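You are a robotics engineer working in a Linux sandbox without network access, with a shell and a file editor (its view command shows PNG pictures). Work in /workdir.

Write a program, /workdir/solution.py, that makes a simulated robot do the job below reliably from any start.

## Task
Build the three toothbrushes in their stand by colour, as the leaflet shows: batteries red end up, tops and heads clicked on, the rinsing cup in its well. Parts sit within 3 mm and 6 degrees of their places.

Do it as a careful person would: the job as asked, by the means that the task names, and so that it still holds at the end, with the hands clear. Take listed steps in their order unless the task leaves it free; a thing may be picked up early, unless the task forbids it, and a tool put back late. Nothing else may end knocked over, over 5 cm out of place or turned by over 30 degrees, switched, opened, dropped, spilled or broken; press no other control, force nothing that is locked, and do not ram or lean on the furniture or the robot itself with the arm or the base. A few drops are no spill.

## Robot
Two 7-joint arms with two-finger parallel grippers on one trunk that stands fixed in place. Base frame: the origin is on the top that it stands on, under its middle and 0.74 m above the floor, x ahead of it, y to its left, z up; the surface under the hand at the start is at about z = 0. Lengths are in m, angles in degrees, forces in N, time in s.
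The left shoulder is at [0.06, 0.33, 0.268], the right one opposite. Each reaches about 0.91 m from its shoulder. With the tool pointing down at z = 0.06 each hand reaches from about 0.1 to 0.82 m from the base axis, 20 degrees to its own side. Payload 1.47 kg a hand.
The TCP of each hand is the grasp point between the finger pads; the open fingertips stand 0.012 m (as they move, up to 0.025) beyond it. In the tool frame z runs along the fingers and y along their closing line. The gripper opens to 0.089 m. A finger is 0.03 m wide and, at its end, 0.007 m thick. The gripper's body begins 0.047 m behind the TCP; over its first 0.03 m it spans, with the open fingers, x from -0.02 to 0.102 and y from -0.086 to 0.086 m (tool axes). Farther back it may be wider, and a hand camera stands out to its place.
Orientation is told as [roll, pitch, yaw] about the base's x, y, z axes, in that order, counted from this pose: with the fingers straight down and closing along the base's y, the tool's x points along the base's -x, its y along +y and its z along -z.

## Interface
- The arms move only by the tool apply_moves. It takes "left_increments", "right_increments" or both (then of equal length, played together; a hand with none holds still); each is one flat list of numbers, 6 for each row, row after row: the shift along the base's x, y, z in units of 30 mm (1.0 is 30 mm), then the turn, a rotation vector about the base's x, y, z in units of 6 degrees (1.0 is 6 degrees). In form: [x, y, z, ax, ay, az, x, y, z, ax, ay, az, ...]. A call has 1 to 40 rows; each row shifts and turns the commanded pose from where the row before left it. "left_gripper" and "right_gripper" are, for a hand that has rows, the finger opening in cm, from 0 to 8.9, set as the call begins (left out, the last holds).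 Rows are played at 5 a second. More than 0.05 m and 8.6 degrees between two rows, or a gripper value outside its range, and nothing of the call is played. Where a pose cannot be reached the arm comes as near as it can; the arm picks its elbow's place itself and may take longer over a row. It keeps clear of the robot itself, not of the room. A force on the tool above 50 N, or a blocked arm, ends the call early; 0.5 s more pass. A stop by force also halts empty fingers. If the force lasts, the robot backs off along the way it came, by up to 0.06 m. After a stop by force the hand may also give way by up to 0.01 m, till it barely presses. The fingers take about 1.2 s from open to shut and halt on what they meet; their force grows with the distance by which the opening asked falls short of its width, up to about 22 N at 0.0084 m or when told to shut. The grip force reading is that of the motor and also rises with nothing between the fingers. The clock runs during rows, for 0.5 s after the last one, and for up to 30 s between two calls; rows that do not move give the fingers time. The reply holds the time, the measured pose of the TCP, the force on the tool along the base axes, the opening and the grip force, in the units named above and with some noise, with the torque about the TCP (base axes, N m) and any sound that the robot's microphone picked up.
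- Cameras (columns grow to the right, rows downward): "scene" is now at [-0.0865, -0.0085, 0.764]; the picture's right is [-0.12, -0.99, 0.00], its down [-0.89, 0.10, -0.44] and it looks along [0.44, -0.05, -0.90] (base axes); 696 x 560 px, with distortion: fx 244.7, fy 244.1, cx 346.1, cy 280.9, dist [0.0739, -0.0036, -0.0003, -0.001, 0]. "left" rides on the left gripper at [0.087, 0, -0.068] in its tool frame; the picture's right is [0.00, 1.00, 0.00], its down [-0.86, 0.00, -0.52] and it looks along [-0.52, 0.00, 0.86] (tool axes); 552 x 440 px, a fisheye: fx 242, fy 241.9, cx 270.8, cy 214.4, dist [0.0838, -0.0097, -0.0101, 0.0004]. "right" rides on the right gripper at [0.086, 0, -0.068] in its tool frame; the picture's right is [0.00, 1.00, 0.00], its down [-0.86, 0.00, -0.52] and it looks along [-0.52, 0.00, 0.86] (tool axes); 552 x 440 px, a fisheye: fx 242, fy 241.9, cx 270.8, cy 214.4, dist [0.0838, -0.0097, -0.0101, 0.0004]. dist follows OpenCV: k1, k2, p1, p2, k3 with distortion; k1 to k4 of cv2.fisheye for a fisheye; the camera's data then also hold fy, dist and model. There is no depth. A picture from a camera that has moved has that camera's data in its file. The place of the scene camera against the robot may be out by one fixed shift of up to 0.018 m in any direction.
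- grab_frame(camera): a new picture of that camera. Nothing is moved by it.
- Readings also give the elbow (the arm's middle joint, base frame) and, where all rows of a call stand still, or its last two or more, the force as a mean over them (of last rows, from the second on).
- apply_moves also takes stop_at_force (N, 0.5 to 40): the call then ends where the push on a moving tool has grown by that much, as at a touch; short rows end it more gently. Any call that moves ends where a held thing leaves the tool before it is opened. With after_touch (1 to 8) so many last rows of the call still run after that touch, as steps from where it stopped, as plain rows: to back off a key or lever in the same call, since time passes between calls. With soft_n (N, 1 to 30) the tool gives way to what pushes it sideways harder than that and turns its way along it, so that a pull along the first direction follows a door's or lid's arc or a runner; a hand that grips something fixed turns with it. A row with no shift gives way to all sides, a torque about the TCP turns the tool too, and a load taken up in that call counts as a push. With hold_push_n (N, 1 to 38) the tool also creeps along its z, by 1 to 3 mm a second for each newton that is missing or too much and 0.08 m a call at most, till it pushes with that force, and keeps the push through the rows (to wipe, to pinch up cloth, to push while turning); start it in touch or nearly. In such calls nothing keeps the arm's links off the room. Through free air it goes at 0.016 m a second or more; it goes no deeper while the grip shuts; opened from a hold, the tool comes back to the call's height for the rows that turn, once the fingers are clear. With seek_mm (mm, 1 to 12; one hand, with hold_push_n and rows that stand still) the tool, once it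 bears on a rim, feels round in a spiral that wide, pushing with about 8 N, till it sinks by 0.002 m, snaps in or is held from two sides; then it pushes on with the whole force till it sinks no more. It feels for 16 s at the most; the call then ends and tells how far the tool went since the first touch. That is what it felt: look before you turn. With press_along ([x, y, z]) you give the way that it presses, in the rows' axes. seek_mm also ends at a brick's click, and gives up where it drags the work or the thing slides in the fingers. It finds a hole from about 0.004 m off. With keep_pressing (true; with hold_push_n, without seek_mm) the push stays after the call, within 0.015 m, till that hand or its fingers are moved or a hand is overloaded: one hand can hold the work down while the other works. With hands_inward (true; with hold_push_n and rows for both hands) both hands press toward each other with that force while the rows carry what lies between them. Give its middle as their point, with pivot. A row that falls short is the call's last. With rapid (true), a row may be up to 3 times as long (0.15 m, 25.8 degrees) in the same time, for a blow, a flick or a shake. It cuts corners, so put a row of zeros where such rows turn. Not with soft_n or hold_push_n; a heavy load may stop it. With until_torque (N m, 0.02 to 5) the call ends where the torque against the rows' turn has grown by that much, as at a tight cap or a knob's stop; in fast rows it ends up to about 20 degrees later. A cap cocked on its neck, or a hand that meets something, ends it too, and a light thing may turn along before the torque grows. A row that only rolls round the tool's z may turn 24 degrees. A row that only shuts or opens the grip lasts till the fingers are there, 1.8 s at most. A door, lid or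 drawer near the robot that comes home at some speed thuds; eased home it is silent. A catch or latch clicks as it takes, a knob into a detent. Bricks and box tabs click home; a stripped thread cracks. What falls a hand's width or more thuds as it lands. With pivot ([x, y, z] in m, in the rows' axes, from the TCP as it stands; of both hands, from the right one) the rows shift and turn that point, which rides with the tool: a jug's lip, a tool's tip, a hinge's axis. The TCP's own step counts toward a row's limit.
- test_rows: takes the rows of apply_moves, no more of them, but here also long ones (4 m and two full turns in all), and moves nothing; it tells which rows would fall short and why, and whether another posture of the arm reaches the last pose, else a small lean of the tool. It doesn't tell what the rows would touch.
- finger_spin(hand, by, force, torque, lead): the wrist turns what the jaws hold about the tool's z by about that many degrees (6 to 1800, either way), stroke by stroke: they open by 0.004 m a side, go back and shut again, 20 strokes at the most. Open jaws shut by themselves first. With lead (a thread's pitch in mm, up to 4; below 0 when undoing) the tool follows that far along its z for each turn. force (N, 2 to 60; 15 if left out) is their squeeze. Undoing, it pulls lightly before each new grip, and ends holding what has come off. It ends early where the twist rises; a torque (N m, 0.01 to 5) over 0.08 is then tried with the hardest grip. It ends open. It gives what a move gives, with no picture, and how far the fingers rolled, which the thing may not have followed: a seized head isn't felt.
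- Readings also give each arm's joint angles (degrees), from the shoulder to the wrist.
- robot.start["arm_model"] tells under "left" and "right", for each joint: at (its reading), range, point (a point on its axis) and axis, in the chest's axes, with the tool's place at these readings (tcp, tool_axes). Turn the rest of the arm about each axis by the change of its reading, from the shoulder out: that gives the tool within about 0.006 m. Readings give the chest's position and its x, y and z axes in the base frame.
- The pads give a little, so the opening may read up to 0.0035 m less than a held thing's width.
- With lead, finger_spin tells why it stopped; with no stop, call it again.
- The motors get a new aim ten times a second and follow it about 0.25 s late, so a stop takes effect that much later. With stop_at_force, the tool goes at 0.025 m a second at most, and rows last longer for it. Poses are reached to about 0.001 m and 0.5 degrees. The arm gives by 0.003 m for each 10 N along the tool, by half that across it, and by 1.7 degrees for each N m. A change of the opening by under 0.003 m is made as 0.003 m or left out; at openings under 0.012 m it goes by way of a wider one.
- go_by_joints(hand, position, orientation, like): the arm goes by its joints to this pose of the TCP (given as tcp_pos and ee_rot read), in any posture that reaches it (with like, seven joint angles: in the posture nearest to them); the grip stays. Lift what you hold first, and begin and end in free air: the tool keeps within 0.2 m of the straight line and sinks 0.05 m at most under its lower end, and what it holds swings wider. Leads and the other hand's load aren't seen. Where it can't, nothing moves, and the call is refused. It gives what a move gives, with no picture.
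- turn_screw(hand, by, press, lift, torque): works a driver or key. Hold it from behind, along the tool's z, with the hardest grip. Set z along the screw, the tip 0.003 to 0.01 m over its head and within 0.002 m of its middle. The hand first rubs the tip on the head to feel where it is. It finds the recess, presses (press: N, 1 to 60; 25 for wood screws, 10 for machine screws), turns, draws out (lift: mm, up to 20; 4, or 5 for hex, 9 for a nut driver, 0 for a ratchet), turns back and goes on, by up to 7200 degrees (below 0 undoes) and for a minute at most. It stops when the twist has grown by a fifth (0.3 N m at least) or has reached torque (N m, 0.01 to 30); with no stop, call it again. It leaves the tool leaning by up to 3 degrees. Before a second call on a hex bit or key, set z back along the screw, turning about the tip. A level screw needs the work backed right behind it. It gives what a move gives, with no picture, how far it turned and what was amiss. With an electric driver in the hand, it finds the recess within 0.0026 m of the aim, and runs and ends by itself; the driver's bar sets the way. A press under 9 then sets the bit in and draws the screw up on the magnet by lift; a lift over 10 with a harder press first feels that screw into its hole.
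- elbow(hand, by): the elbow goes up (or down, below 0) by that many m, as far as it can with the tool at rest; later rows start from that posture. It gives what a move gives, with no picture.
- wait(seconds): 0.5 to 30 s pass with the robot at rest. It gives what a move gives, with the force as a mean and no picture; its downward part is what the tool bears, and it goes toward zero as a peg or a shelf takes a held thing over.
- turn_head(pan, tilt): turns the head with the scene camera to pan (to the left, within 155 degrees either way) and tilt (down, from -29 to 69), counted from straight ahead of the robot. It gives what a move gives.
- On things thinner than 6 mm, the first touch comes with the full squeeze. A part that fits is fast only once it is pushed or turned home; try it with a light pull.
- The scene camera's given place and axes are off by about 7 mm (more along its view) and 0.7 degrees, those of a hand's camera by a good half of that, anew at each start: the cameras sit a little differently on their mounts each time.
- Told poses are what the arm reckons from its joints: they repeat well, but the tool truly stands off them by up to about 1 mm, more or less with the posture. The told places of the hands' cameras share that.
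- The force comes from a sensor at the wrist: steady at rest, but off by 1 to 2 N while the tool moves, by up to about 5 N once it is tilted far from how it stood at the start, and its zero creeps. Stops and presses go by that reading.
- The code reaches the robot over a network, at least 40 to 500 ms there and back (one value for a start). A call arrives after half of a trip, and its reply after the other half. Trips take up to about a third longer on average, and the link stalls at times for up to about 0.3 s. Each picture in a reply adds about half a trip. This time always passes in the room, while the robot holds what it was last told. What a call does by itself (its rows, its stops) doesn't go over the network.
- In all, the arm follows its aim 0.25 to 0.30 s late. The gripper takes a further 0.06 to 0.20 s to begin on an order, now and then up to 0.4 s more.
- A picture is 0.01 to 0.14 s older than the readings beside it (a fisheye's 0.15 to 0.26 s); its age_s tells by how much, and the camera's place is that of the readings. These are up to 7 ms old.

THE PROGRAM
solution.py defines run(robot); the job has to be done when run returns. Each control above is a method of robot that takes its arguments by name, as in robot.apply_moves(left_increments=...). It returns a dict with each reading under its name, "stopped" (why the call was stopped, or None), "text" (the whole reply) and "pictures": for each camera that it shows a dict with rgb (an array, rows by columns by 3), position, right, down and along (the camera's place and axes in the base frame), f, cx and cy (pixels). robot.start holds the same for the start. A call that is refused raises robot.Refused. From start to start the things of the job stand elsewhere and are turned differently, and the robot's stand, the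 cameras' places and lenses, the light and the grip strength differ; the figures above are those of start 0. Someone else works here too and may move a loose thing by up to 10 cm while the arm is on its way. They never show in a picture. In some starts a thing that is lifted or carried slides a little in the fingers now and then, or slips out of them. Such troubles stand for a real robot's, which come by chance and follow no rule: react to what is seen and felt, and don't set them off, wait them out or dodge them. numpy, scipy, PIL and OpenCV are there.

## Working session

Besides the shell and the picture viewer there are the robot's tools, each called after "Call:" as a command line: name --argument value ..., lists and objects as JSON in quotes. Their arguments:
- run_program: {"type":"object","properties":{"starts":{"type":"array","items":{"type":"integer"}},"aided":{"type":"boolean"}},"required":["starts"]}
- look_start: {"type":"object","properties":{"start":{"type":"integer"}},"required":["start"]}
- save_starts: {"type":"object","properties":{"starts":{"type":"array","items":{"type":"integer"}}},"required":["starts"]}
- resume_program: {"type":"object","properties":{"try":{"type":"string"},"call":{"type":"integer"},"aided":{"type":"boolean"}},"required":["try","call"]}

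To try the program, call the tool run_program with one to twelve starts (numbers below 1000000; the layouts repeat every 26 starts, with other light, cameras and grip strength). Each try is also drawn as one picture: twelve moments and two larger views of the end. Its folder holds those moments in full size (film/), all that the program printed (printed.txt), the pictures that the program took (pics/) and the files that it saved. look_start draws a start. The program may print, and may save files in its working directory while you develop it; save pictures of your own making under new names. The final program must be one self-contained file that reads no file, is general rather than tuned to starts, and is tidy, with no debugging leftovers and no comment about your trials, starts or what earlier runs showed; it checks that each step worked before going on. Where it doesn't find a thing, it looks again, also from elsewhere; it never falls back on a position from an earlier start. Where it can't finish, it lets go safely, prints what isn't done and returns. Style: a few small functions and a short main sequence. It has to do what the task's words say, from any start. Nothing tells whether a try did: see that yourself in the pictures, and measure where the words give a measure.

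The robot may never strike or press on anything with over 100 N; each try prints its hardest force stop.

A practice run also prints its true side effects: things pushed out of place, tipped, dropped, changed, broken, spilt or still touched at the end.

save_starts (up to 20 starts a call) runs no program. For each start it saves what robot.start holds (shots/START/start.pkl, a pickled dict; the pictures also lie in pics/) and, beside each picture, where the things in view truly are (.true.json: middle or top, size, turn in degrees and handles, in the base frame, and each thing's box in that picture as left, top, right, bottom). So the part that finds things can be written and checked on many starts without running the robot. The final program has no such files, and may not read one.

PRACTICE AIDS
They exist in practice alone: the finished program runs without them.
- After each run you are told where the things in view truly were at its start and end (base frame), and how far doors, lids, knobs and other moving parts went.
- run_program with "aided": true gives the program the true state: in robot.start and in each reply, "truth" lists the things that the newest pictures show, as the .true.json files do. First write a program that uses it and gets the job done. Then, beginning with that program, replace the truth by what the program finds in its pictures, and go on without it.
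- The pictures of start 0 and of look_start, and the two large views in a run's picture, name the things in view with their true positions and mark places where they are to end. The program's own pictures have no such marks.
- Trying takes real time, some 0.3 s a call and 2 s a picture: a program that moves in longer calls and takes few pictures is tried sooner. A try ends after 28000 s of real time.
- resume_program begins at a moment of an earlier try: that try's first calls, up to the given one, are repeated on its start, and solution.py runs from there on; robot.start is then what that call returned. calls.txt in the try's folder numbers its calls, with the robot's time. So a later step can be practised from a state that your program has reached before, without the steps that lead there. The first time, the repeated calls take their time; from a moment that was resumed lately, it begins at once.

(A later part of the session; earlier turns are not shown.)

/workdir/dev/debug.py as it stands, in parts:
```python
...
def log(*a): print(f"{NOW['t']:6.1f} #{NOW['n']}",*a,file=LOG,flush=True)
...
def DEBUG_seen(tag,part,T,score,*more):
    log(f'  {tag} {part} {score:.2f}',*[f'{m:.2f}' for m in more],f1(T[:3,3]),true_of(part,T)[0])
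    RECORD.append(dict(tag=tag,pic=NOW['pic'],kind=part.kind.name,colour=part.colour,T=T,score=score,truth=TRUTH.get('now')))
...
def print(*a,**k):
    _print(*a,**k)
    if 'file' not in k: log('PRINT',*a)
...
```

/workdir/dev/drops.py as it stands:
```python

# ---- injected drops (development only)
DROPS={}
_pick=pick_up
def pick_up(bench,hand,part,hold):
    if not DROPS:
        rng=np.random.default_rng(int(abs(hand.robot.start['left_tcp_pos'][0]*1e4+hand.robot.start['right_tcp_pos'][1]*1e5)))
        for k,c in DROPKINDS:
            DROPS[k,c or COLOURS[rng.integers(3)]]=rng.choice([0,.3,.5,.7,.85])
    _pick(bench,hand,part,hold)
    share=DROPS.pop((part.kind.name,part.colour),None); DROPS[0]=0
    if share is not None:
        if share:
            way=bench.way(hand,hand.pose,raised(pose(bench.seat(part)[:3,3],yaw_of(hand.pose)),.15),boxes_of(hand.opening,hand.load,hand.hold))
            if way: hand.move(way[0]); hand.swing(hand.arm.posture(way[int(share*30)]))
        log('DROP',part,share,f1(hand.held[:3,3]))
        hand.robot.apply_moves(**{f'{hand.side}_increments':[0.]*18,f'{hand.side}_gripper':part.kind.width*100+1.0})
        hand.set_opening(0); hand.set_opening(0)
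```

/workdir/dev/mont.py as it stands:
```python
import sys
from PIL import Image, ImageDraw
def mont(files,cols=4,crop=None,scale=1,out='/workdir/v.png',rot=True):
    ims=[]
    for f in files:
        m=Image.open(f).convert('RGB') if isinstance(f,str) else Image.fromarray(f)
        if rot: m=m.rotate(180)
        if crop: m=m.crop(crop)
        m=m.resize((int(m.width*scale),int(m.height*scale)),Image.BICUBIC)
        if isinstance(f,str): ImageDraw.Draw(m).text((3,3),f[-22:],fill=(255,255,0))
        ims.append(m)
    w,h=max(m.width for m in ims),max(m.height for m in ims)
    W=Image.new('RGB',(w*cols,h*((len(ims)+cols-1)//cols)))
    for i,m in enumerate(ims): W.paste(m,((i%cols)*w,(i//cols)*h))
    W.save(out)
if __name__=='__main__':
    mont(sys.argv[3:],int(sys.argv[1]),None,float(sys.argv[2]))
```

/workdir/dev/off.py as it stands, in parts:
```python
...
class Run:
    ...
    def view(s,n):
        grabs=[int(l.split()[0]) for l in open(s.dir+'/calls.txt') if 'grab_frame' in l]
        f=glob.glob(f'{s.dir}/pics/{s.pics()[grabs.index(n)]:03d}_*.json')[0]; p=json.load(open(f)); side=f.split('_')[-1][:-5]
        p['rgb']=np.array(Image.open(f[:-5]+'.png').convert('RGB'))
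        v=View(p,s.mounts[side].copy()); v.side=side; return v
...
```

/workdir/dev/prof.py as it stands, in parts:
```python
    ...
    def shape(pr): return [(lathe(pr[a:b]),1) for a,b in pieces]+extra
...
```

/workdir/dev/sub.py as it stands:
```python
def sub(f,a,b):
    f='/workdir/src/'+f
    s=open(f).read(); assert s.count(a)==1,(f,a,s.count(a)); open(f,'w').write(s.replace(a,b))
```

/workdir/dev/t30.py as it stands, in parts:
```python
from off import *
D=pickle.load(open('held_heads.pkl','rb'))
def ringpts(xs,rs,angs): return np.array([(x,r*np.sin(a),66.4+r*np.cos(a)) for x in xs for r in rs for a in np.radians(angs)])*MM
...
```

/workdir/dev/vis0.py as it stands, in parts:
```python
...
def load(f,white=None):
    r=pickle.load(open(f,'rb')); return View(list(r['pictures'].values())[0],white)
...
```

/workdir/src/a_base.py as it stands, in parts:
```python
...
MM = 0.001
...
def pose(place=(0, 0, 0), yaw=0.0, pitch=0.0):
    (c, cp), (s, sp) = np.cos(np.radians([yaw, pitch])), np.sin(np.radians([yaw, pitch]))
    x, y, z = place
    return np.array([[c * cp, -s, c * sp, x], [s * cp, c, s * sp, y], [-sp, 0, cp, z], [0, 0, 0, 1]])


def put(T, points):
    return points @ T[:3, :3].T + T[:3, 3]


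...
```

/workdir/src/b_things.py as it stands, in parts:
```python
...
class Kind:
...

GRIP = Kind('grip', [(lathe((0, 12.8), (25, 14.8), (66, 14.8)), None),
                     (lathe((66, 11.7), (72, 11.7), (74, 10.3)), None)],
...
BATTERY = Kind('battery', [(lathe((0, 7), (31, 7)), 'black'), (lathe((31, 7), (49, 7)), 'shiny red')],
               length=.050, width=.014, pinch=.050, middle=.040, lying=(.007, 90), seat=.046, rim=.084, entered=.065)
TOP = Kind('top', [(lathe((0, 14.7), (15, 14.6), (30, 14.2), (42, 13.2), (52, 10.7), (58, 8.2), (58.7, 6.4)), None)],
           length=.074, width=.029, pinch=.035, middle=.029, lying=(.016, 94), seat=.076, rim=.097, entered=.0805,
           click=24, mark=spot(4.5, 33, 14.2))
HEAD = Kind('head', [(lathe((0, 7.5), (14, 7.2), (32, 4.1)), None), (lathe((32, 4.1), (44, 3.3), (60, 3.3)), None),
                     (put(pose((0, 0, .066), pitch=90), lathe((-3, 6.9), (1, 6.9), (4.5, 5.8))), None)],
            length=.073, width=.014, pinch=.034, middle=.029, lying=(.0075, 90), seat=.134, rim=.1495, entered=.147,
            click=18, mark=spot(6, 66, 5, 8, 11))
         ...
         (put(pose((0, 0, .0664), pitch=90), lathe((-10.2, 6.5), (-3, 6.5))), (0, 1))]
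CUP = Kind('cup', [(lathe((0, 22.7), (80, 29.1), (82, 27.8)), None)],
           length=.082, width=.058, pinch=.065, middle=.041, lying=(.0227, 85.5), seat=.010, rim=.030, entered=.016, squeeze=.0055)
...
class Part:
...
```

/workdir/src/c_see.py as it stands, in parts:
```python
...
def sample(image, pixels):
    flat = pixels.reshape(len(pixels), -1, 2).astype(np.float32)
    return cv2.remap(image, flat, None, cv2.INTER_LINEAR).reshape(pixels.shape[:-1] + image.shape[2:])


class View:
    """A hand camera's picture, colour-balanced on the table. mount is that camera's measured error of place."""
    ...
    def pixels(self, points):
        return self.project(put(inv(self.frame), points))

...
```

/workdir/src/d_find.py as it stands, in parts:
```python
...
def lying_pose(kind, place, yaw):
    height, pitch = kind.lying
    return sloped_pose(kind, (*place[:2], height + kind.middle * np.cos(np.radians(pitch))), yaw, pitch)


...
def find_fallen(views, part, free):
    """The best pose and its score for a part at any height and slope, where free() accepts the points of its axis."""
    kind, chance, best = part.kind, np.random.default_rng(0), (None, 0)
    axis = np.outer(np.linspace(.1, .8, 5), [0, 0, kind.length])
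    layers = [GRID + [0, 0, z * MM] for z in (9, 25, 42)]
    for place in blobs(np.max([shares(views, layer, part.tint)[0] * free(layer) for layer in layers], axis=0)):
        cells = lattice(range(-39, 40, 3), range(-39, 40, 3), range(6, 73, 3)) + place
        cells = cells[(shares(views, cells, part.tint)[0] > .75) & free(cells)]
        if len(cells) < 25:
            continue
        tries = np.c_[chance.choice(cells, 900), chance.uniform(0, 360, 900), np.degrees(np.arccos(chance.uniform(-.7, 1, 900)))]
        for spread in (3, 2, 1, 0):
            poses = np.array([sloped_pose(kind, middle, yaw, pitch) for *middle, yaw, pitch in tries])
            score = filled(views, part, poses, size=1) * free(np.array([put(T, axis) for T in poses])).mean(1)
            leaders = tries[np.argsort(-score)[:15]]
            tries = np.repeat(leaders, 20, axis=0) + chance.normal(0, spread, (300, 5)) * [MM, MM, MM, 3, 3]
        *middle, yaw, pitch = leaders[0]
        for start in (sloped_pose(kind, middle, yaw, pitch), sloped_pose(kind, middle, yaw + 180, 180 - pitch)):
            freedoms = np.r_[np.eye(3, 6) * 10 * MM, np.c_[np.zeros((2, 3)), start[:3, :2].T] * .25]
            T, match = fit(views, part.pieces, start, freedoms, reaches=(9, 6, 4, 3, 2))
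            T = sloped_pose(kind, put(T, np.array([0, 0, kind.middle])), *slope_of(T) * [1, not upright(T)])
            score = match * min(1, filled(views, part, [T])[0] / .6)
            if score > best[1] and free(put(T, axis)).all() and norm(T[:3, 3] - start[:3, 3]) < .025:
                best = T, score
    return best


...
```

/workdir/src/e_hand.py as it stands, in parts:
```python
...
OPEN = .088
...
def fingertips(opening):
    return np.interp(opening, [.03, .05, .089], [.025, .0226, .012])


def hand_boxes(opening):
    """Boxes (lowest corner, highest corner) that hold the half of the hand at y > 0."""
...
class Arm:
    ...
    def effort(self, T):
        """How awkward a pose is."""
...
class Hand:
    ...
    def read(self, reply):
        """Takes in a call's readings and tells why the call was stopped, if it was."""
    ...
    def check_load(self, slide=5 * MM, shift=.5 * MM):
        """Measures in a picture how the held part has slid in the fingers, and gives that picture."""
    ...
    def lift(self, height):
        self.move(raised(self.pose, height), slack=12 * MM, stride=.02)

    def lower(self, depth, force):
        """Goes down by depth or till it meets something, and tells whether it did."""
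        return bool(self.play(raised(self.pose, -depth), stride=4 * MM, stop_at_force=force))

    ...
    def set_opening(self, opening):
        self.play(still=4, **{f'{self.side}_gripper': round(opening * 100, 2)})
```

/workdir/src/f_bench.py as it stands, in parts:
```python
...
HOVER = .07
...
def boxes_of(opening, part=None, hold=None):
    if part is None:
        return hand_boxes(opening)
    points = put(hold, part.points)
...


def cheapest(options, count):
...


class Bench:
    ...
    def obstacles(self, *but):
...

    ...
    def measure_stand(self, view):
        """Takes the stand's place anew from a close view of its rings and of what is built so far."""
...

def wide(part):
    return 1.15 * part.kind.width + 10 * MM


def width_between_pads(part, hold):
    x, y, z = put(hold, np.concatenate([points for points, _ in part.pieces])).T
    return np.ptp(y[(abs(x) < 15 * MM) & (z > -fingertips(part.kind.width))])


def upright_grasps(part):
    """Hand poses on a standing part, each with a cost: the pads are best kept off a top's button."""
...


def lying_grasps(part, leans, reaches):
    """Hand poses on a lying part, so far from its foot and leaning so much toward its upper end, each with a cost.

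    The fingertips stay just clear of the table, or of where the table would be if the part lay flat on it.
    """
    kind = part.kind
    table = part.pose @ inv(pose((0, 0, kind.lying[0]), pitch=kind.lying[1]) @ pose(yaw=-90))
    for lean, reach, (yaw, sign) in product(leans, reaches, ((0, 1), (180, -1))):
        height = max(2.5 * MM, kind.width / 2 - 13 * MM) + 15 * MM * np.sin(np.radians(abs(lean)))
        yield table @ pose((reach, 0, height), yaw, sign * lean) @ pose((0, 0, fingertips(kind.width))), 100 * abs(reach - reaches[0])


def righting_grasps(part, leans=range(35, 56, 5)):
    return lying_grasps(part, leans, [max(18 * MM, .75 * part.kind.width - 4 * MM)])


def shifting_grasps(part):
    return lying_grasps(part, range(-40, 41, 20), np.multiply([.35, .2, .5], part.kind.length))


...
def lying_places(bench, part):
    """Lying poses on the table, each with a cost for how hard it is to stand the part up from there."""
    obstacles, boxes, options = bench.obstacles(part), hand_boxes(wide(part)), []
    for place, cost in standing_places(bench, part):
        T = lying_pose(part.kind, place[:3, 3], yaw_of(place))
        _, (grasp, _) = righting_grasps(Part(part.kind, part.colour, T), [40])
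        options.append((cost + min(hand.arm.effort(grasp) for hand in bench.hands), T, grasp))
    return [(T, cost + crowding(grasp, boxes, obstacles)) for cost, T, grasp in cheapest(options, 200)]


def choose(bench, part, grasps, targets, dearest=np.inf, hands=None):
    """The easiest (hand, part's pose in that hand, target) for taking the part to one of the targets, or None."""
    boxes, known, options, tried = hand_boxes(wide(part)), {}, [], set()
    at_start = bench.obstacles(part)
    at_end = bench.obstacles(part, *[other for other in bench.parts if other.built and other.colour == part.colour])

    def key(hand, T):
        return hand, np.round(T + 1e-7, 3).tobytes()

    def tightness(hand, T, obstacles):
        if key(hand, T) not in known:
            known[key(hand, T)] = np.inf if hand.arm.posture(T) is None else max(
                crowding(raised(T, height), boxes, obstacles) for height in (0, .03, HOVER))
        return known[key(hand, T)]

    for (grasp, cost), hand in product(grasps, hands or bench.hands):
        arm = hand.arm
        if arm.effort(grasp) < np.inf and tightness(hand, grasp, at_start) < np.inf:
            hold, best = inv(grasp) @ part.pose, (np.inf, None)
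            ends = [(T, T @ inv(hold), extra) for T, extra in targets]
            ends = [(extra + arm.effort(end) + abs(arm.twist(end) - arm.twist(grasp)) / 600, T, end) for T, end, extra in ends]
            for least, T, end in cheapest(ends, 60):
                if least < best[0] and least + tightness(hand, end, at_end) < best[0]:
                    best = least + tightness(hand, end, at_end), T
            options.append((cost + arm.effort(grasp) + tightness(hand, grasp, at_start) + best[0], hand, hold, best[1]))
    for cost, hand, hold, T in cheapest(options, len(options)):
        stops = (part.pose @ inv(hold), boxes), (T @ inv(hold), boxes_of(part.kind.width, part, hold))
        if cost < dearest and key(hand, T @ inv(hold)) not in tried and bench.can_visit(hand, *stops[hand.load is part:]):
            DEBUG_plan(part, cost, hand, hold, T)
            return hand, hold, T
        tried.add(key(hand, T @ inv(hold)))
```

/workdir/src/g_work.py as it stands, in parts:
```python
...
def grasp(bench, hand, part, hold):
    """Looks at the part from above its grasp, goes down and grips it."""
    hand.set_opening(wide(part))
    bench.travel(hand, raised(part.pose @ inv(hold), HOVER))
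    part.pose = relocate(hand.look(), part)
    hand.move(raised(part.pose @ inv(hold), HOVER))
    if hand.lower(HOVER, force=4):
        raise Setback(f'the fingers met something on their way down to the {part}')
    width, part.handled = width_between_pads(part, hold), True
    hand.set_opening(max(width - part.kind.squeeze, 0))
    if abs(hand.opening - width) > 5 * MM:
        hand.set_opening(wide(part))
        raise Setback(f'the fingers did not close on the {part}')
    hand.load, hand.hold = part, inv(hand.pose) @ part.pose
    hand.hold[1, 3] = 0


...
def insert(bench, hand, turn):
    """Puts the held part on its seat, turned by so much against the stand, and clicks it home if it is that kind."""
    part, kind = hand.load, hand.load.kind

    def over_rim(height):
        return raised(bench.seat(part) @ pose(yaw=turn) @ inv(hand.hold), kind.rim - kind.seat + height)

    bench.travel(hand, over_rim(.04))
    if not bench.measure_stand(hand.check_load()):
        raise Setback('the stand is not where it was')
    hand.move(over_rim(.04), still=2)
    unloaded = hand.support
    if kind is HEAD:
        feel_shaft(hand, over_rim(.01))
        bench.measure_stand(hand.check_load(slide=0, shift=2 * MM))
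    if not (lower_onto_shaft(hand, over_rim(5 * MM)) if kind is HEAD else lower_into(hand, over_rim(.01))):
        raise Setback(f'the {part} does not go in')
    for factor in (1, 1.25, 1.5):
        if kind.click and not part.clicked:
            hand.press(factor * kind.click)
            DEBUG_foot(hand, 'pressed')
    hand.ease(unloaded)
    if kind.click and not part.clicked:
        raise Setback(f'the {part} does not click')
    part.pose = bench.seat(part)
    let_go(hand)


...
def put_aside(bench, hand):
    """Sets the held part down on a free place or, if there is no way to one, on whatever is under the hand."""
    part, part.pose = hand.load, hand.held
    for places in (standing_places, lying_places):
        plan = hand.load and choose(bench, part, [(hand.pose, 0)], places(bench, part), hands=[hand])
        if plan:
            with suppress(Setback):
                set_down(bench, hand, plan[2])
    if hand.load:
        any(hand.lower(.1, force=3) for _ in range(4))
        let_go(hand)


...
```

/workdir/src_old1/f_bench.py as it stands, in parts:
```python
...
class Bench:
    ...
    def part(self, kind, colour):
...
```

```bash
cd /workdir/dev && cat > t31.py <<'E'
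from off import *
D=pickle.load(open('held_heads.pkl','rb'))
def ringpts(xs,rs,angs): return np.array([(x,r*np.sin(a),66.4+r*np.cos(a)) for x in xs for r in rs for a in np.radians(angs)])*MM
for o in D: o['v']=View(o['picture'],o['mount'].copy())
def est(o,P,mode,k):
    v=o['v']; T=o['T']
    L=np.log(cv2.GaussianBlur(v.rgb.mean(2),(0,0),.7)+.03)
    C=cv2.GaussianBlur(v.rgb/(v.rgb.sum(2,keepdims=True)+.05),(0,0),.8)
    def pair(img,P,X): return (sample(img,v.pixels(put(X,P*[1,s,1]))).reshape(len(P),-1) for s in (1,-1))
    def asym(img,P,X):
        a,b=pair(img,P,X); return ((a-b)**2).sum()
    def rob(img,P,X):
        a,b=pair(img,P,X); d=a-b
        if mode=='med': d=d-np.median(d)
        return np.mean(np.log(1+(d/k)**2))
    disc=ringpts([2],np.arange(3,8.1,.5),range(40,141,10))
    ys=np.arange(-1.5,1.51,.05); y=ys[np.argmin([asym(C,disc,T@pose((0,y*MM,0))) for y in ys])]
    turns=np.arange(-10,10.1,.5)
    c=np.array([rob(L,P,T@pose((.002,y*MM,0),t)@pose((-.002,0,0))) for t in turns])
    return turns[np.argmin(c)],c.min()/np.median(c)
dy=np.array([o['dy'] for o in D]); big=abs(dy)>2.5
print(dy[big])
for name,P in dict(a=ringpts([-10,-9,-8],np.arange(4.5,8.1,.5),range(2,70,4)),b=ringpts([-10,-9,-8,-7,-6],[5,6,6.5,7],range(2,90,4)),c=ringpts([-10,-9,-8,-7,-6,-5],[5,5.5,6,6.5],range(2,70,4)),d=ringpts([-10,-9.5,-9],[5,5.5,6,6.5,7],range(2,90,3))).items():
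  for mode,k in (('',.05),('',.15),('med',.05),('med',.15),('med',.4)):
    E=np.array([est(o,P,mode,k) for o in D]); e=E[:,0]-dy; ok=E[:,1]<.75
    print(name,mode,k,'mean',e.mean().round(1),np.percentile(abs(e),[50,90,97,100]),E[big,0],E[big,1],'| gated',ok.sum(),np.percentile(abs(e[ok]),[50,90,100]))
E
python3 t31.py
```

```text
[ 3.3   7.36  3.28  3.62 -4.5 ]
a  0.05 mean 0.1 [ 0.96  3.04  7.34 10.83] [ 1.5  6.5  5.5  4.  -5. ] [0.43 0.61 0.83 0.83 0.54] | gated 61 [ 0.94  1.8  10.83]
a  0.15 mean 0.2 [ 0.97  3.04  7.23 10.83] [ 1.5  6.   5.5  4.  -5. ] [0.32 0.48 0.74 0.72 0.35] | gated 68 [ 0.96  2.18 10.83]
a med 0.05 mean 0.0 [ 0.88  2.17  7.34 10.33] [ 1.5  5.5  6.   4.5 -5. ] [0.53 0.79 0.78 0.76 0.5 ] | gated 61 [ 0.83  1.98 10.33]
a med 0.15 mean 0.2 [ 0.77  2.22  6.65 10.83] [ 1.   5.   5.5  4.5 -5. ] [0.41 0.69 0.75 0.71 0.35] | gated 65 [ 0.76  2.04 10.83]
a med 0.4 mean 0.2 [ 0.78  2.22  6.65 10.83] [ 0.5  5.   5.5  4.5 -5. ] [0.3  0.57 0.77 0.6  0.23] | gated 69 [ 0.76  2.1  10.83]
b  0.05 mean 0.0 [ 0.9   2.08  9.29 10.83] [ 1.5  6.5  4.   4.  -5.5] [0.5  0.59 0.73 0.61 0.55] | gated 65 [ 0.88  2.04 10.83]
b  0.15 mean -0.0 [ 0.83  2.54  9.31 10.83] [ 1.5  6.   3.5  4.  -5.5] [0.37 0.46 0.6  0.44 0.4 ] | gated 69 [ 0.76  2.09 10.83]
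b med 0.05 mean 0.3 [0.68 2.46 7.12 9.89] [ 1.   5.5  4.5  4.  -5. ] [0.63 0.73 0.77 0.65 0.6 ] | gated 64 [0.63 1.8  9.89]
b med 0.15 mean 0.1 [0.57 2.54 6.81 9.89] [ 1.  5.  3.  4. -5.] [0.52 0.62 0.7  0.51 0.48] | gated 66 [0.5  2.03 9.89]
b med 0.4 mean 0.3 [ 0.63  2.36  6.9  10.83] [ 1.   5.   3.   4.  -4.5] [0.43 0.5  0.55 0.42 0.38] | gated 69 [ 0.58  2.12 10.83]
c  0.05 mean 0.5 [ 1.13  3.33  7.24 10.83] [ 1.5  6.5  5.5  4.5 -5.5] [0.36 0.61 0.76 0.75 0.67] | gated 65 [ 1.    2.65 10.83]
c  0.15 mean 0.4 [ 1.    3.81  7.7  10.83] [ 1.5  6.   5.5  4.5 -5.5] [0.2  0.47 0.67 0.61 0.52] | gated 69 [ 1.    2.98 10.83]
c med 0.05 mean 0.1 [ 0.91  2.67  6.58 10.83] [ 1.5  5.   5.5  3.5 -4.5] [0.46 0.73 0.83 0.71 0.65] | gated 63 [ 0.83  2.02 10.83]
c med 0.15 mean 0.2 [ 0.87  2.46  6.22 10.83] [ 1.5  5.   5.5  3.5 -5. ] [0.29 0.58 0.78 0.61 0.52] | gated 68 [ 0.85  2.39 10.83]
c med 0.4 mean 0.1 [ 0.83  2.08  6.22 10.83] [ 1.5  5.   4.5  4.  -5. ] [0.18 0.44 0.73 0.56 0.41] | gated 69 [ 0.81  2.   10.83]
d  0.05 mean 0.2 [ 0.68  2.96  7.77 10.83] [ 1.5  6.   4.   3.5 -4.5] [0.38 0.49 0.68 0.53 0.42] | gated 68 [ 0.67  2.07 10.83]
d  0.15 mean 0.0 [ 0.66  2.54  8.22 10.83] [ 1.5  6.   4.   3.5 -4.5] [0.26 0.34 0.51 0.34 0.26] | gated 70 [ 0.65  2.3  10.83]
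d med 0.05 mean 0.0 [0.59 2.22 6.81 9.03] [ 1.5  5.5  5.5  4.  -4.5] [0.51 0.71 0.7  0.53 0.45] | gated 66 [0.58 1.91 8.39]
d med 0.15 mean 0.2 [0.66 1.98 6.33 9.89] [ 1.5  5.5  4.5  4.  -4.5] [0.38 0.58 0.63 0.4  0.31] | gated 71 [0.66 1.98 9.89]
d med 0.4 mean 0.1 [0.61 2.54 6.25 9.89] [ 1.5  5.5  3.5  4.  -4.5] [0.32 0.46 0.47 0.32 0.23] | gated 71 [0.61 2.54 9.89]
```

```bash
cd /workdir/dev && cat > t32.py <<'E'
exec(open('t31.py').read().split("dy=np.array")[0])
P=ringpts([-10,-9.5,-9],[5,5.5,6,6.5,7],range(2,90,3))
E=np.array([est(o,P,'med',.15) for o in D]); e=E[:,0]-np.array([o['dy'] for o in D]); ims=[]
for i in np.argsort(-abs(e))[:8]:
    o=D[i]; v=o['v']; c=v.pixels(put(o['T'],np.array([[0,0,.066]])))[0].astype(int); im=cv2.resize(np.clip(v.rgb**.6*255,0,255).astype(np.uint8)[c[1]-35:c[1]+35,c[0]-35:c[0]+35],None,fx=5,fy=5,interpolation=cv2.INTER_CUBIC)
    print(o['dy'],E[i]); ims.append(im)
mont(ims,4)
E
python3 t32.py
```

```text
0.11303764612270584 [10.    0.46]
0.032770915884583474 [6.5  0.69]
-0.833958030019943 [5.5  0.37]
0.23310983599353108 [6.5 0.7]
0.13242002223006466 [-6.    0.64]
0.11303762626522484 [-5.5   0.56]
1.037935675941526 [4.  0.7]
-0.48181177481524173 [1.5  0.42]
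```

View /workdir/v.png

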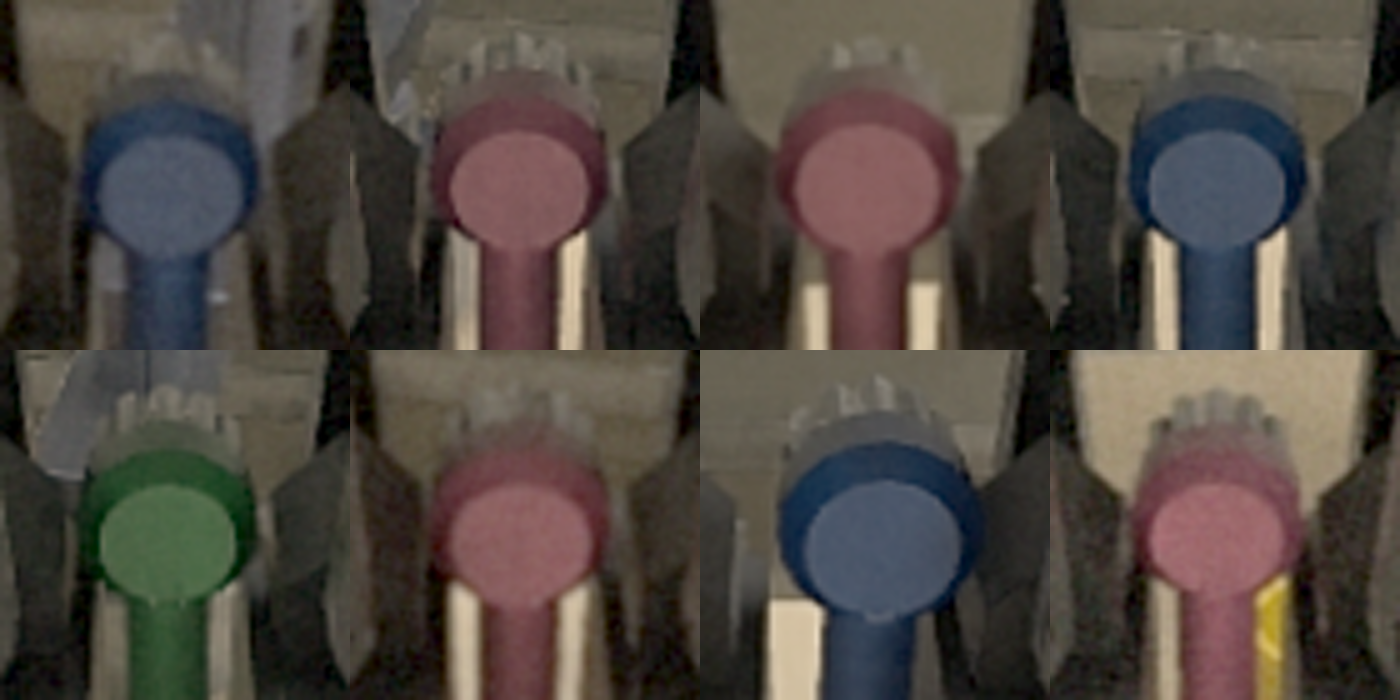

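```bash
cd /workdir/dev && cat > t33.py <<'E'
from off import *
D=pickle.load(open('held_heads.pkl','rb'))
def arc(x,r0,r1,a0,a1): return np.array([[(x,r*np.sin(a),66.4+r*np.cos(a)) for r in np.arange(r0,r1,.25)] for a in np.radians(np.arange(a0,a1,5))])*MM
for o in D: o['v']=View(o['picture'],o['mount'].copy())
turns=np.arange(-10,10.1,.5); ys=np.arange(-1.2,1.21,.04)
POSES=np.array([[pose((0,y*MM,0),t) for y in ys] for t in turns])
def costs(o,A,feat):
    v=o['v']; rgb=cv2.GaussianBlur(v.rgb,(0,0),.6)
    img=np.log(rgb+.03) if feat=='log' else rgb/(rgb.sum(2,keepdims=True)+.05)
    M=(o['T']@POSES).reshape(-1,4,4); out=[]
    for s in(1,-1):
        P=np.einsum('nij,pj->npi',M[:,:3,:3],(A*[1,s,1]).reshape(-1,3))+M[:,None,:3,3]
        out.append(np.diff(sample(img,v.pixels(P)).reshape(len(M),*A.shape[:2],3),axis=2))
    a,b=out
    return (((a-b)**2).sum((1,2,3))/((a**2).sum((1,2,3))+(b**2).sum((1,2,3)))).reshape(POSES.shape[:2])
B=[o for o in D if o['back']]; dy=np.array([o['dy'] for o in B]); big=abs(dy)>2.5; print(dy[big])
ARCS=dict(face=arc(4.5,4,6.3,20,120),rim=arc(-3,5.8,8.1,10,70),side=arc(0,5.8,7.6,70,140),tips=arc(-10,5,8,3,70),mid=arc(-6,5.5,8,30,80))
C={(k,f):np.array([costs(o,A,f) for o in B]) for k,A in ARCS.items() for f in('log','chrom')}
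pickle.dump((C,dy),open('t33.pkl','wb'))
for k in C: print(k,np.percentile(C[k].min((1,2)),[10,50,90]))
for combo in [[('face','log'),('rim','chrom')],[('face','log'),('rim','log')],[('face','log'),('side','chrom')],[('face','log'),('rim','chrom'),('side','chrom')],[('face','log'),('tips','log')],[('face','log'),('rim','chrom'),('tips','log')],[('face','log'),('rim','log'),('tips','log')],[('face','log'),('rim','log'),('tips','log'),('mid','log')],[('face','log'),('rim','chrom'),('side','chrom'),('tips','log')]]:
  for g in (lambda x:x,np.log):
    S=sum(g(C[k]) for k in combo); est=turns[S.min(2).argmin(1)]; e=est-dy
    print(combo,e.mean().round(1),np.percentile(abs(e),[50,90,97,100]),est[big])
E
python3 t33.py
```

```text
[ 3.28  3.62 -4.5 ]
('face', 'log') [0.05 0.12 0.23]
('face', 'chrom') [0.09 0.19 0.35]
('rim', 'log') [0.05 0.14 0.37]
('rim', 'chrom') [0.08 0.17 0.37]
('side', 'log') [0.09 0.23 0.41]
('side', 'chrom') [0.09 0.17 0.35]
('tips', 'log') [0.04 0.1  0.49]
('tips', 'chrom') [0.13 0.27 0.48]
('mid', 'log') [0.03 0.09 0.41]
('mid', 'chrom') [0.07 0.16 0.43]
[('face', 'log'), ('rim', 'chrom')] -0.1 [0.72 3.42 6.88 7.39] [ 0.   3.5 -5. ]
[('face', 'log'), ('rim', 'chrom')] -0.3 [0.67 2.37 5.93 7.21] [ 2.5  3.5 -5. ]
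[('face', 'log'), ('rim', 'log')] 0.1 [0.67 2.37 3.78 6.83] [ 3.5  4.  -5.5]
[('face', 'log'), ('rim', 'log')] 0.1 [0.67 2.01 2.53 6.33] [ 4.   4.  -5.5]
[('face', 'log'), ('side', 'chrom')] -0.2 [0.7  2.81 3.54 3.98] [ 2.5  0.5 -5. ]
[('face', 'log'), ('side', 'chrom')] -0.1 [0.75 3.17 3.64 6.76] [ 2.5  0.  -5. ]
[('face', 'log'), ('rim', 'chrom'), ('side', 'chrom')] -0.3 [0.5  2.56 3.5  4.1 ] [ 2.  1. -5.]
[('face', 'log'), ('rim', 'chrom'), ('side', 'chrom')] -0.4 [0.65 2.56 3.5  4.1 ] [ 2.5  1.  -5. ]
[('face', 'log'), ('tips', 'log')] -0.1 [0.4  1.59 3.85 6.89] [ 4.   3.5 -4.5]
[('face', 'log'), ('tips', 'log')] -0.3 [0.36 1.15 2.54 4.11] [ 4.   3.5 -4.5]
[('face', 'log'), ('rim', 'chrom'), ('tips', 'log')] -0.0 [0.43 1.15 3.38 6.39] [ 4.   3.5 -4.5]
[('face', 'log'), ('rim', 'chrom'), ('tips', 'log')] -0.1 [0.34 1.05 1.92 2.83] [ 4.   3.5 -4.5]
[('face', 'log'), ('rim', 'log'), ('tips', 'log')] -0.2 [0.5  1.35 4.12 6.89] [ 4.   3.5 -5. ]
[('face', 'log'), ('rim', 'log'), ('tips', 'log')] -0.1 [0.4  1.04 1.71 3.33] [ 4.   3.5 -4.5]
[('face', 'log'), ('rim', 'log'), ('tips', 'log'), ('mid', 'log')] -0.2 [0.43 1.09 2.64 4.83] [ 4.   3.5 -5. ]
[('face', 'log'), ('rim', 'log'), ('tips', 'log'), ('mid', 'log')] -0.1 [0.37 1.   1.57 4.83] [ 4.   3.5 -5. ]
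[('face', 'log'), ('rim', 'chrom'), ('side', 'chrom'), ('tips', 'log')] -0.2 [0.48 1.15 2.58 4.11] [ 4.   2.5 -4.5]
[('face', 'log'), ('rim', 'chrom'), ('side', 'chrom'), ('tips', 'log')] -0.2 [0.34 1.03 1.61 3.54] [ 4.   3.  -4.5]
```

```bash
cd /workdir/dev && python3 - <<'E'
from sub import sub
sub('b_things.py','''GRIP = Kind(''','''def arc(depth, radii, angles):
    """Rows of points across a round edge on one side of a head's crown."""
    a, r = np.meshgrid(np.radians(np.arange(*angles, 5)), np.arange(*radii, .25), indexing='ij')
    return np.dstack([np.full(a.shape, depth), r * np.sin(a), 66.4 + r * np.cos(a)]) * MM


GRIP = Kind(''')
sub('b_things.py','''CUP = Kind(''','''CROWN_EDGES = [arc(4.5, (4, 6.3), (20, 120)), arc(-3, (5.8, 8.1), (10, 70)), arc(-10, (5, 8), (3, 70))]
CUP = Kind(''')
open('/workdir/src/d_find.py','a').write('''

def crown_twist(view, T):
    """By how many degrees a held head is turned from T: the turn that makes the two sides of its crown look most alike."""
    shades, unlike = np.log(cv2.GaussianBlur(view.rgb, (0, 0), .6) + .03), 0
    guesses = list(product(np.arange(-10, 10.1, .5), np.arange(-1.2, 1.21, .04) * MM))
    poses = [T @ pose((0, aside, 0), turn) for turn, aside in guesses]
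    for edge in CROWN_EDGES:
        sides = [np.array([put(P, edge * [1, side, 1]) for P in poses]) for side in (1, -1)]
        left, right = (np.diff(sample(shades, view.pixels(points)), axis=2) for points in sides)
        unlike = unlike + np.log(((left - right) ** 2).sum((1, 2, 3)) / (left ** 2 + right ** 2 + 1e-9).sum((1, 2, 3)) + .01)
    return guesses[np.argmin(unlike)][0]
''')
sub('d_find.py','for z in (9, 25, 42)]','for z in (9, 25, 42, 68)]')
sub('d_find.py','range(6, 73, 3))','range(6, 82, 3))')
sub('g_work.py','''        bench.measure_stand(hand.check_load(slide=0, shift=2 * MM))
''','''        view = hand.check_load(slide=0, shift=2 * MM)
        bench.measure_stand(view)
        hand.hold = hand.hold @ pose(yaw=crown_twist(view, hand.held))
        DEBUG_seen('twisted', part, hand.held, 0)
''')
sub('e_hand.py','stride=4 * MM, stop_at_force','stride=2 * MM, stop_at_force')
sub('g_work.py','any(hand.lower(.1, force=3) for _ in range(4))','any(hand.lower(.08, force=3) for _ in range(5))')

sub('f_bench.py','''def wide(part):
    return 1.15 * part.kind.width + 10 * MM


def width_between_pads(part, hold):
    x, y, z = put(hold, np.concatenate([points for points, _ in part.pieces])).T
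    return np.ptp(y[(abs(x) < 15 * MM) & (z > -fingertips(part.kind.width))])
''','''def between_pads(part, hold):
    """Where the part begins and ends along the fingers' closing line, as far as the pads reach."""
    x, y, z = put(hold, np.concatenate([points for points, _ in part.pieces] + [[[0, 0, part.kind.length]]])).T
    return np.percentile(y[(abs(x) < 15 * MM) & (z > -fingertips(part.kind.width))], [0, 100])


def wide(part, hold):
    """An opening that clears the part."""
    return min(OPEN, 1.15 * (part.kind.length if abs(hold[1, 2]) > .5 else part.kind.width) + 10 * MM)
''')
sub('f_bench.py','''def lying_grasps(part, leans, reaches):
    """Hand poses on a lying part, so far from its foot and leaning so much toward its upper end, each with a cost.

    The fingertips stay just clear of the table, or of where the table would be if the part lay flat on it.
    """
    kind = part.kind
    table = part.pose @ inv(pose((0, 0, kind.lying[0]), pitch=kind.lying[1]) @ pose(yaw=-90))
    for lean, reach, (yaw, sign) in product(leans, reaches, ((0, 1), (180, -1))):
        height = max(2.5 * MM, kind.width / 2 - 13 * MM) + 15 * MM * np.sin(np.radians(abs(lean)))
        yield table @ pose((reach, 0, height), yaw, sign * lean) @ pose((0, 0, fingertips(kind.width))), 100 * abs(reach - reaches[0])


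def righting_grasps(part, leans=range(35, 56, 5)):
    return lying_grasps(part, leans, [max(18 * MM, .75 * part.kind.width - 4 * MM)])


def shifting_grasps(part):
    return lying_grasps(part, range(-40, 41, 20), np.multiply([.35, .2, .5], part.kind.length))
''','''def lying_grasp(part, along, aside, yaw, lean):
    """A hand pose on a lying part, so far along it from its foot and so far beside its axis.

    The fingertips stay just clear of the table, or of where the table would be if the part lay flat on it.
    """
    kind = part.kind
    table = part.pose @ inv(pose((0, 0, kind.lying[0]), pitch=kind.lying[1]) @ pose(yaw=-90))
    height = max(3 * MM, kind.width / 2 - 13 * MM) + 15 * MM * np.sin(np.radians(abs(lean)))
    return table @ pose((along, aside, height), yaw, lean) @ pose((0, 0, fingertips(kind.length if yaw % 180 else kind.width)))


def righting_grasps(part, leans=range(35, 56, 5)):
    """Grasps near the foot of a lying part that lean toward its upper end."""
    along = max(18 * MM, .75 * part.kind.width - 4 * MM)
    return [(lying_grasp(part, along, 0, yaw, sign * lean), 0) for lean in leans for yaw, sign in ((0, 1), (180, -1))]


def shifting_grasps(part):
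    """Grasps anywhere along a lying part or, for one that lies against something, by its two ends."""
    length, leans = part.kind.length, range(-40, 41, 20)
    for share, yaw, lean in product((.1, .2, .35, .5, .7, .85), (0, 180), leans):
        yield lying_grasp(part, share * length, 0, yaw, lean), 7 * abs(share - .35)
    for aside, yaw, lean in product((-11, -6, 0, 6, 11), (90, -90), leans[1:-1]):
        yield lying_grasp(part, length / 2, aside * MM, yaw, lean), 10 + abs(aside) / 3
''')
sub('f_bench.py','''    obstacles, boxes, options = bench.obstacles(part), hand_boxes(wide(part)), []
''','''    obstacles, boxes, options = bench.obstacles(part), hand_boxes(wide(part, pose())), []
''')
sub('f_bench.py','''    boxes, known, options, tried = hand_boxes(wide(part)), {}, [], set()
''','''    known, options, tried = {}, [], set()
''')
sub('f_bench.py','''    def tightness(hand, T, obstacles):''','''    def tightness(hand, T, boxes, obstacles):''')
sub('f_bench.py','''        arm = hand.arm
        if arm.effort(grasp) < np.inf and tightness(hand, grasp, at_start) < np.inf:
            hold, best = inv(grasp) @ part.pose, (np.inf, None)
''','''        arm, hold, best = hand.arm, inv(grasp) @ part.pose, (np.inf, None)
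        boxes = hand_boxes(wide(part, hold))
        if arm.effort(grasp) < np.inf and tightness(hand, grasp, boxes, at_start) < np.inf:
''')
sub('f_bench.py','''                if least < best[0] and least + tightness(hand, end, at_end) < best[0]:
                    best = least + tightness(hand, end, at_end), T
            options.append((cost + arm.effort(grasp) + tightness(hand, grasp, at_start) + best[0], hand, hold, best[1]))
    for cost, hand, hold, T in cheapest(options, len(options)):
        stops = (part.pose @ inv(hold), boxes), (T @ inv(hold), boxes_of(part.kind.width, part, hold))
''','''                if least < best[0] and least + tightness(hand, end, boxes, at_end) < best[0]:
                    best = least + tightness(hand, end, boxes, at_end), T
            cost += arm.effort(grasp) + tightness(hand, grasp, boxes, at_start) + best[0]
            options.append((cost, hand, hold, boxes, best[1]))
    for cost, hand, hold, boxes, T in cheapest(options, len(options)):
        stops = (part.pose @ inv(hold), boxes), (T @ inv(hold), boxes_of(np.ptp(between_pads(part, hold)), part, hold))
''')
sub('g_work.py','''    hand.set_opening(wide(part))
    bench.travel''','''    hand.set_opening(wide(part, hold))
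    bench.travel''')
sub('g_work.py','''    width, part.handled = width_between_pads(part, hold), True
''','''    width, part.handled = np.ptp(between_pads(part, hold)), True
''')
sub('g_work.py','''        hand.set_opening(wide(part))
        raise''','''        hand.set_opening(wide(part, hold))
        raise''')
sub('g_work.py','''    hand.hold[1, 3] = 0
''','''    hand.hold[1, 3] -= between_pads(part, hand.hold).mean()
''')
sub('g_work.py','''    hand.set_opening(wide(part))
    hand.lift(HOVER)''','''    hand.set_opening(wide(part, hand.hold))
    hand.lift(HOVER)''')
E
cat > t34.py <<'E'
from off import *
D=pickle.load(open('held_heads.pkl','rb')); t=time.time()
E=np.array([(o['back'],o['dy'],crown_twist(View(o['picture'],o['mount'].copy()),o['T'])) for o in D]); print(time.time()-t)
print(E[E[:,0]==0]); e=E[E[:,0]==1]; print(np.percentile(abs(e[:,2]-e[:,1]),[50,90,97,100]))
for k in (GRIP,BATTERY,TOP,HEAD,CUP):
    p=Part(k,'blue',pose()); f=lambda G:between_pads(p,inv(G)@p.pose); a=[f(G) for G,_ in upright_grasps(p)]
    p.pose=lying_pose(k,(0,0),0); S=[f(G) for G,_ in shifting_grasps(p)]; c=[f(G) for G,_ in righting_grasps(p)]
    print(k.name,[f'{np.ptp(x,axis=1).min()*1e3:.1f}-{np.ptp(x,axis=1).max()*1e3:.1f} mid {abs(np.mean(x,axis=1)).max()*1e3:.1f}' for x in(a,S[:60],S[60:],c)])
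R=Run('031_start57'); grabs=[int(l.split()[0]) for l in open(R.dir+'/calls.txt') if 'grab_frame' in l]
for lo,hi in((329,357),(329,392),(402,430)):
    V=[R.view(g) for g in grabs if lo<g<=hi and g!=366]; t=time.time()
    T,s=find_fallen(V,Part(BATTERY,'green'),lambda P:norm(P[...,:2]-[.32,-.02],axis=-1)<.09); print(len(V),None if T is None else T[:3,3],s,time.time()-t)
E
python3 t34.py
```

```text
36.719183683395386
[[ 0.    0.06 -0.5 ]
 [ 0.   -0.04 -0.5 ]
 [ 0.    3.3   1.5 ]
 [ 0.   -0.69  1.  ]
 [ 0.    7.36  7.  ]]
[0.4  1.04 1.71 3.83]
grip ['29.5-29.6 mid 0.0', '26.7-29.6 mid 0.0', '74.0-74.0 mid 0.0', '29.6-29.6 mid 0.0']
battery ['14.0-14.0 mid 0.0', '12.9-14.0 mid 0.0', '49.0-50.0 mid 0.5', '14.0-14.0 mid 0.0']
top ['28.3-28.9 mid 0.0', '11.6-29.4 mid 0.0', '74.8-74.8 mid 0.6', '28.9-29.2 mid 0.0']
head ['13.8-13.8 mid 0.0', '6.6-15.0 mid 0.8', '73.0-73.0 mid 0.0', '8.9-10.3 mid 0.0']
cup ['58.1-58.2 mid 0.0', '46.1-58.2 mid 0.0', '83.5-85.1 mid 1.0', '53.9-55.5 mid 0.0']
8 [ 0.32 -0.02  0.03] 0.740983606557377 1.4525535106658936
17 [ 0.32 -0.02  0.03] 0.7279279279279279 2.8795461654663086
8 [ 0.32 -0.02  0.03] 0.7260726072607261 1.0678763389587402
```

```bash
cd /workdir && ls && wc -l src/*.py dev/*.py && cat build.sh buildd.sh lg.sh
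```

```text
__pycache__
build.sh
buildd.sh
dev
lay.py
lay_a.png
lay_b.png
lg.sh
pics
runs
shots
solution.py
src
src_old1
src_old2
src_old3
start0
v.png
    87 src/a_base.py
    90 src/b_things.py
   159 src/c_see.py
   202 src/d_find.py
   210 src/e_hand.py
   340 src/f_bench.py
   255 src/g_work.py
    16 dev/arm.py
    37 dev/cal0.py
    30 dev/col.py
    62 dev/collect.py
    73 dev/debug.py
     1 dev/dropkinds.py
    18 dev/drops.py
    10 dev/hand.py
    12 dev/hand2.py
    28 dev/lib0.py
    43 dev/lib1.py
    22 dev/meas.py
    17 dev/mont.py
    53 dev/off.py
    16 dev/p2.py
    15 dev/p3.py
    13 dev/p4.py
     9 dev/p5.py
    38 dev/plan.py
    42 dev/prof.py
    23 dev/room.py
     3 dev/st.py
     3 dev/sub.py
     6 dev/t1.py
    32 dev/t10.py
    33 dev/t11.py
    14 dev/t12.py
    24 dev/t13.py
    10 dev/t14.py
     3 dev/t15.py
     6 dev/t16.py
    14 dev/t17.py
    30 dev/t18.py
    30 dev/t18b.py
    11 dev/t19.py
    17 dev/t2.py
     8 dev/t20.py
     9 dev/t21.py
    15 dev/t22.py
    33 dev/t23.py
    22 dev/t24.py
    20 dev/t25.py
     7 dev/t26.py
    13 dev/t27.py
    18 dev/t28.py
    12 dev/t29.py
    22 dev/t3.py
    22 dev/t30.py
    26 dev/t31.py
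     7 dev/t32.py
    24 dev/t33.py
    12 dev/t34.py
    12 dev/t4.py
    23 dev/t5.py
    19 dev/t6.py
    23 dev/t7.py
    13 dev/t8.py
     7 dev/t9.py
    81 dev/vis0.py
    18 dev/x_elbow.py
    36 dev/x_j.py
    17 dev/x_m.py
  2676 total
#!/bin/bash
cd /workdir; cat src/*.py dev/debug.py > solution.py; python3 -m py_compile solution.py; date
#!/bin/bash
cd /workdir; cat src/*.py dev/debug.py dev/dropkinds.py dev/drops.py > solution.py; python3 -m py_compile solution.py; date
#!/bin/bash
# lg.sh run start pattern
sed -e 's/ (red end up)//; s/true-est/e/; s/clicked/c/; s/^ *[0-9.]* #/#/; s/  */ /g' runs/$1_start$2/log.txt | grep -v 'eased\|test:' | cut -c1-${W:-150}
```

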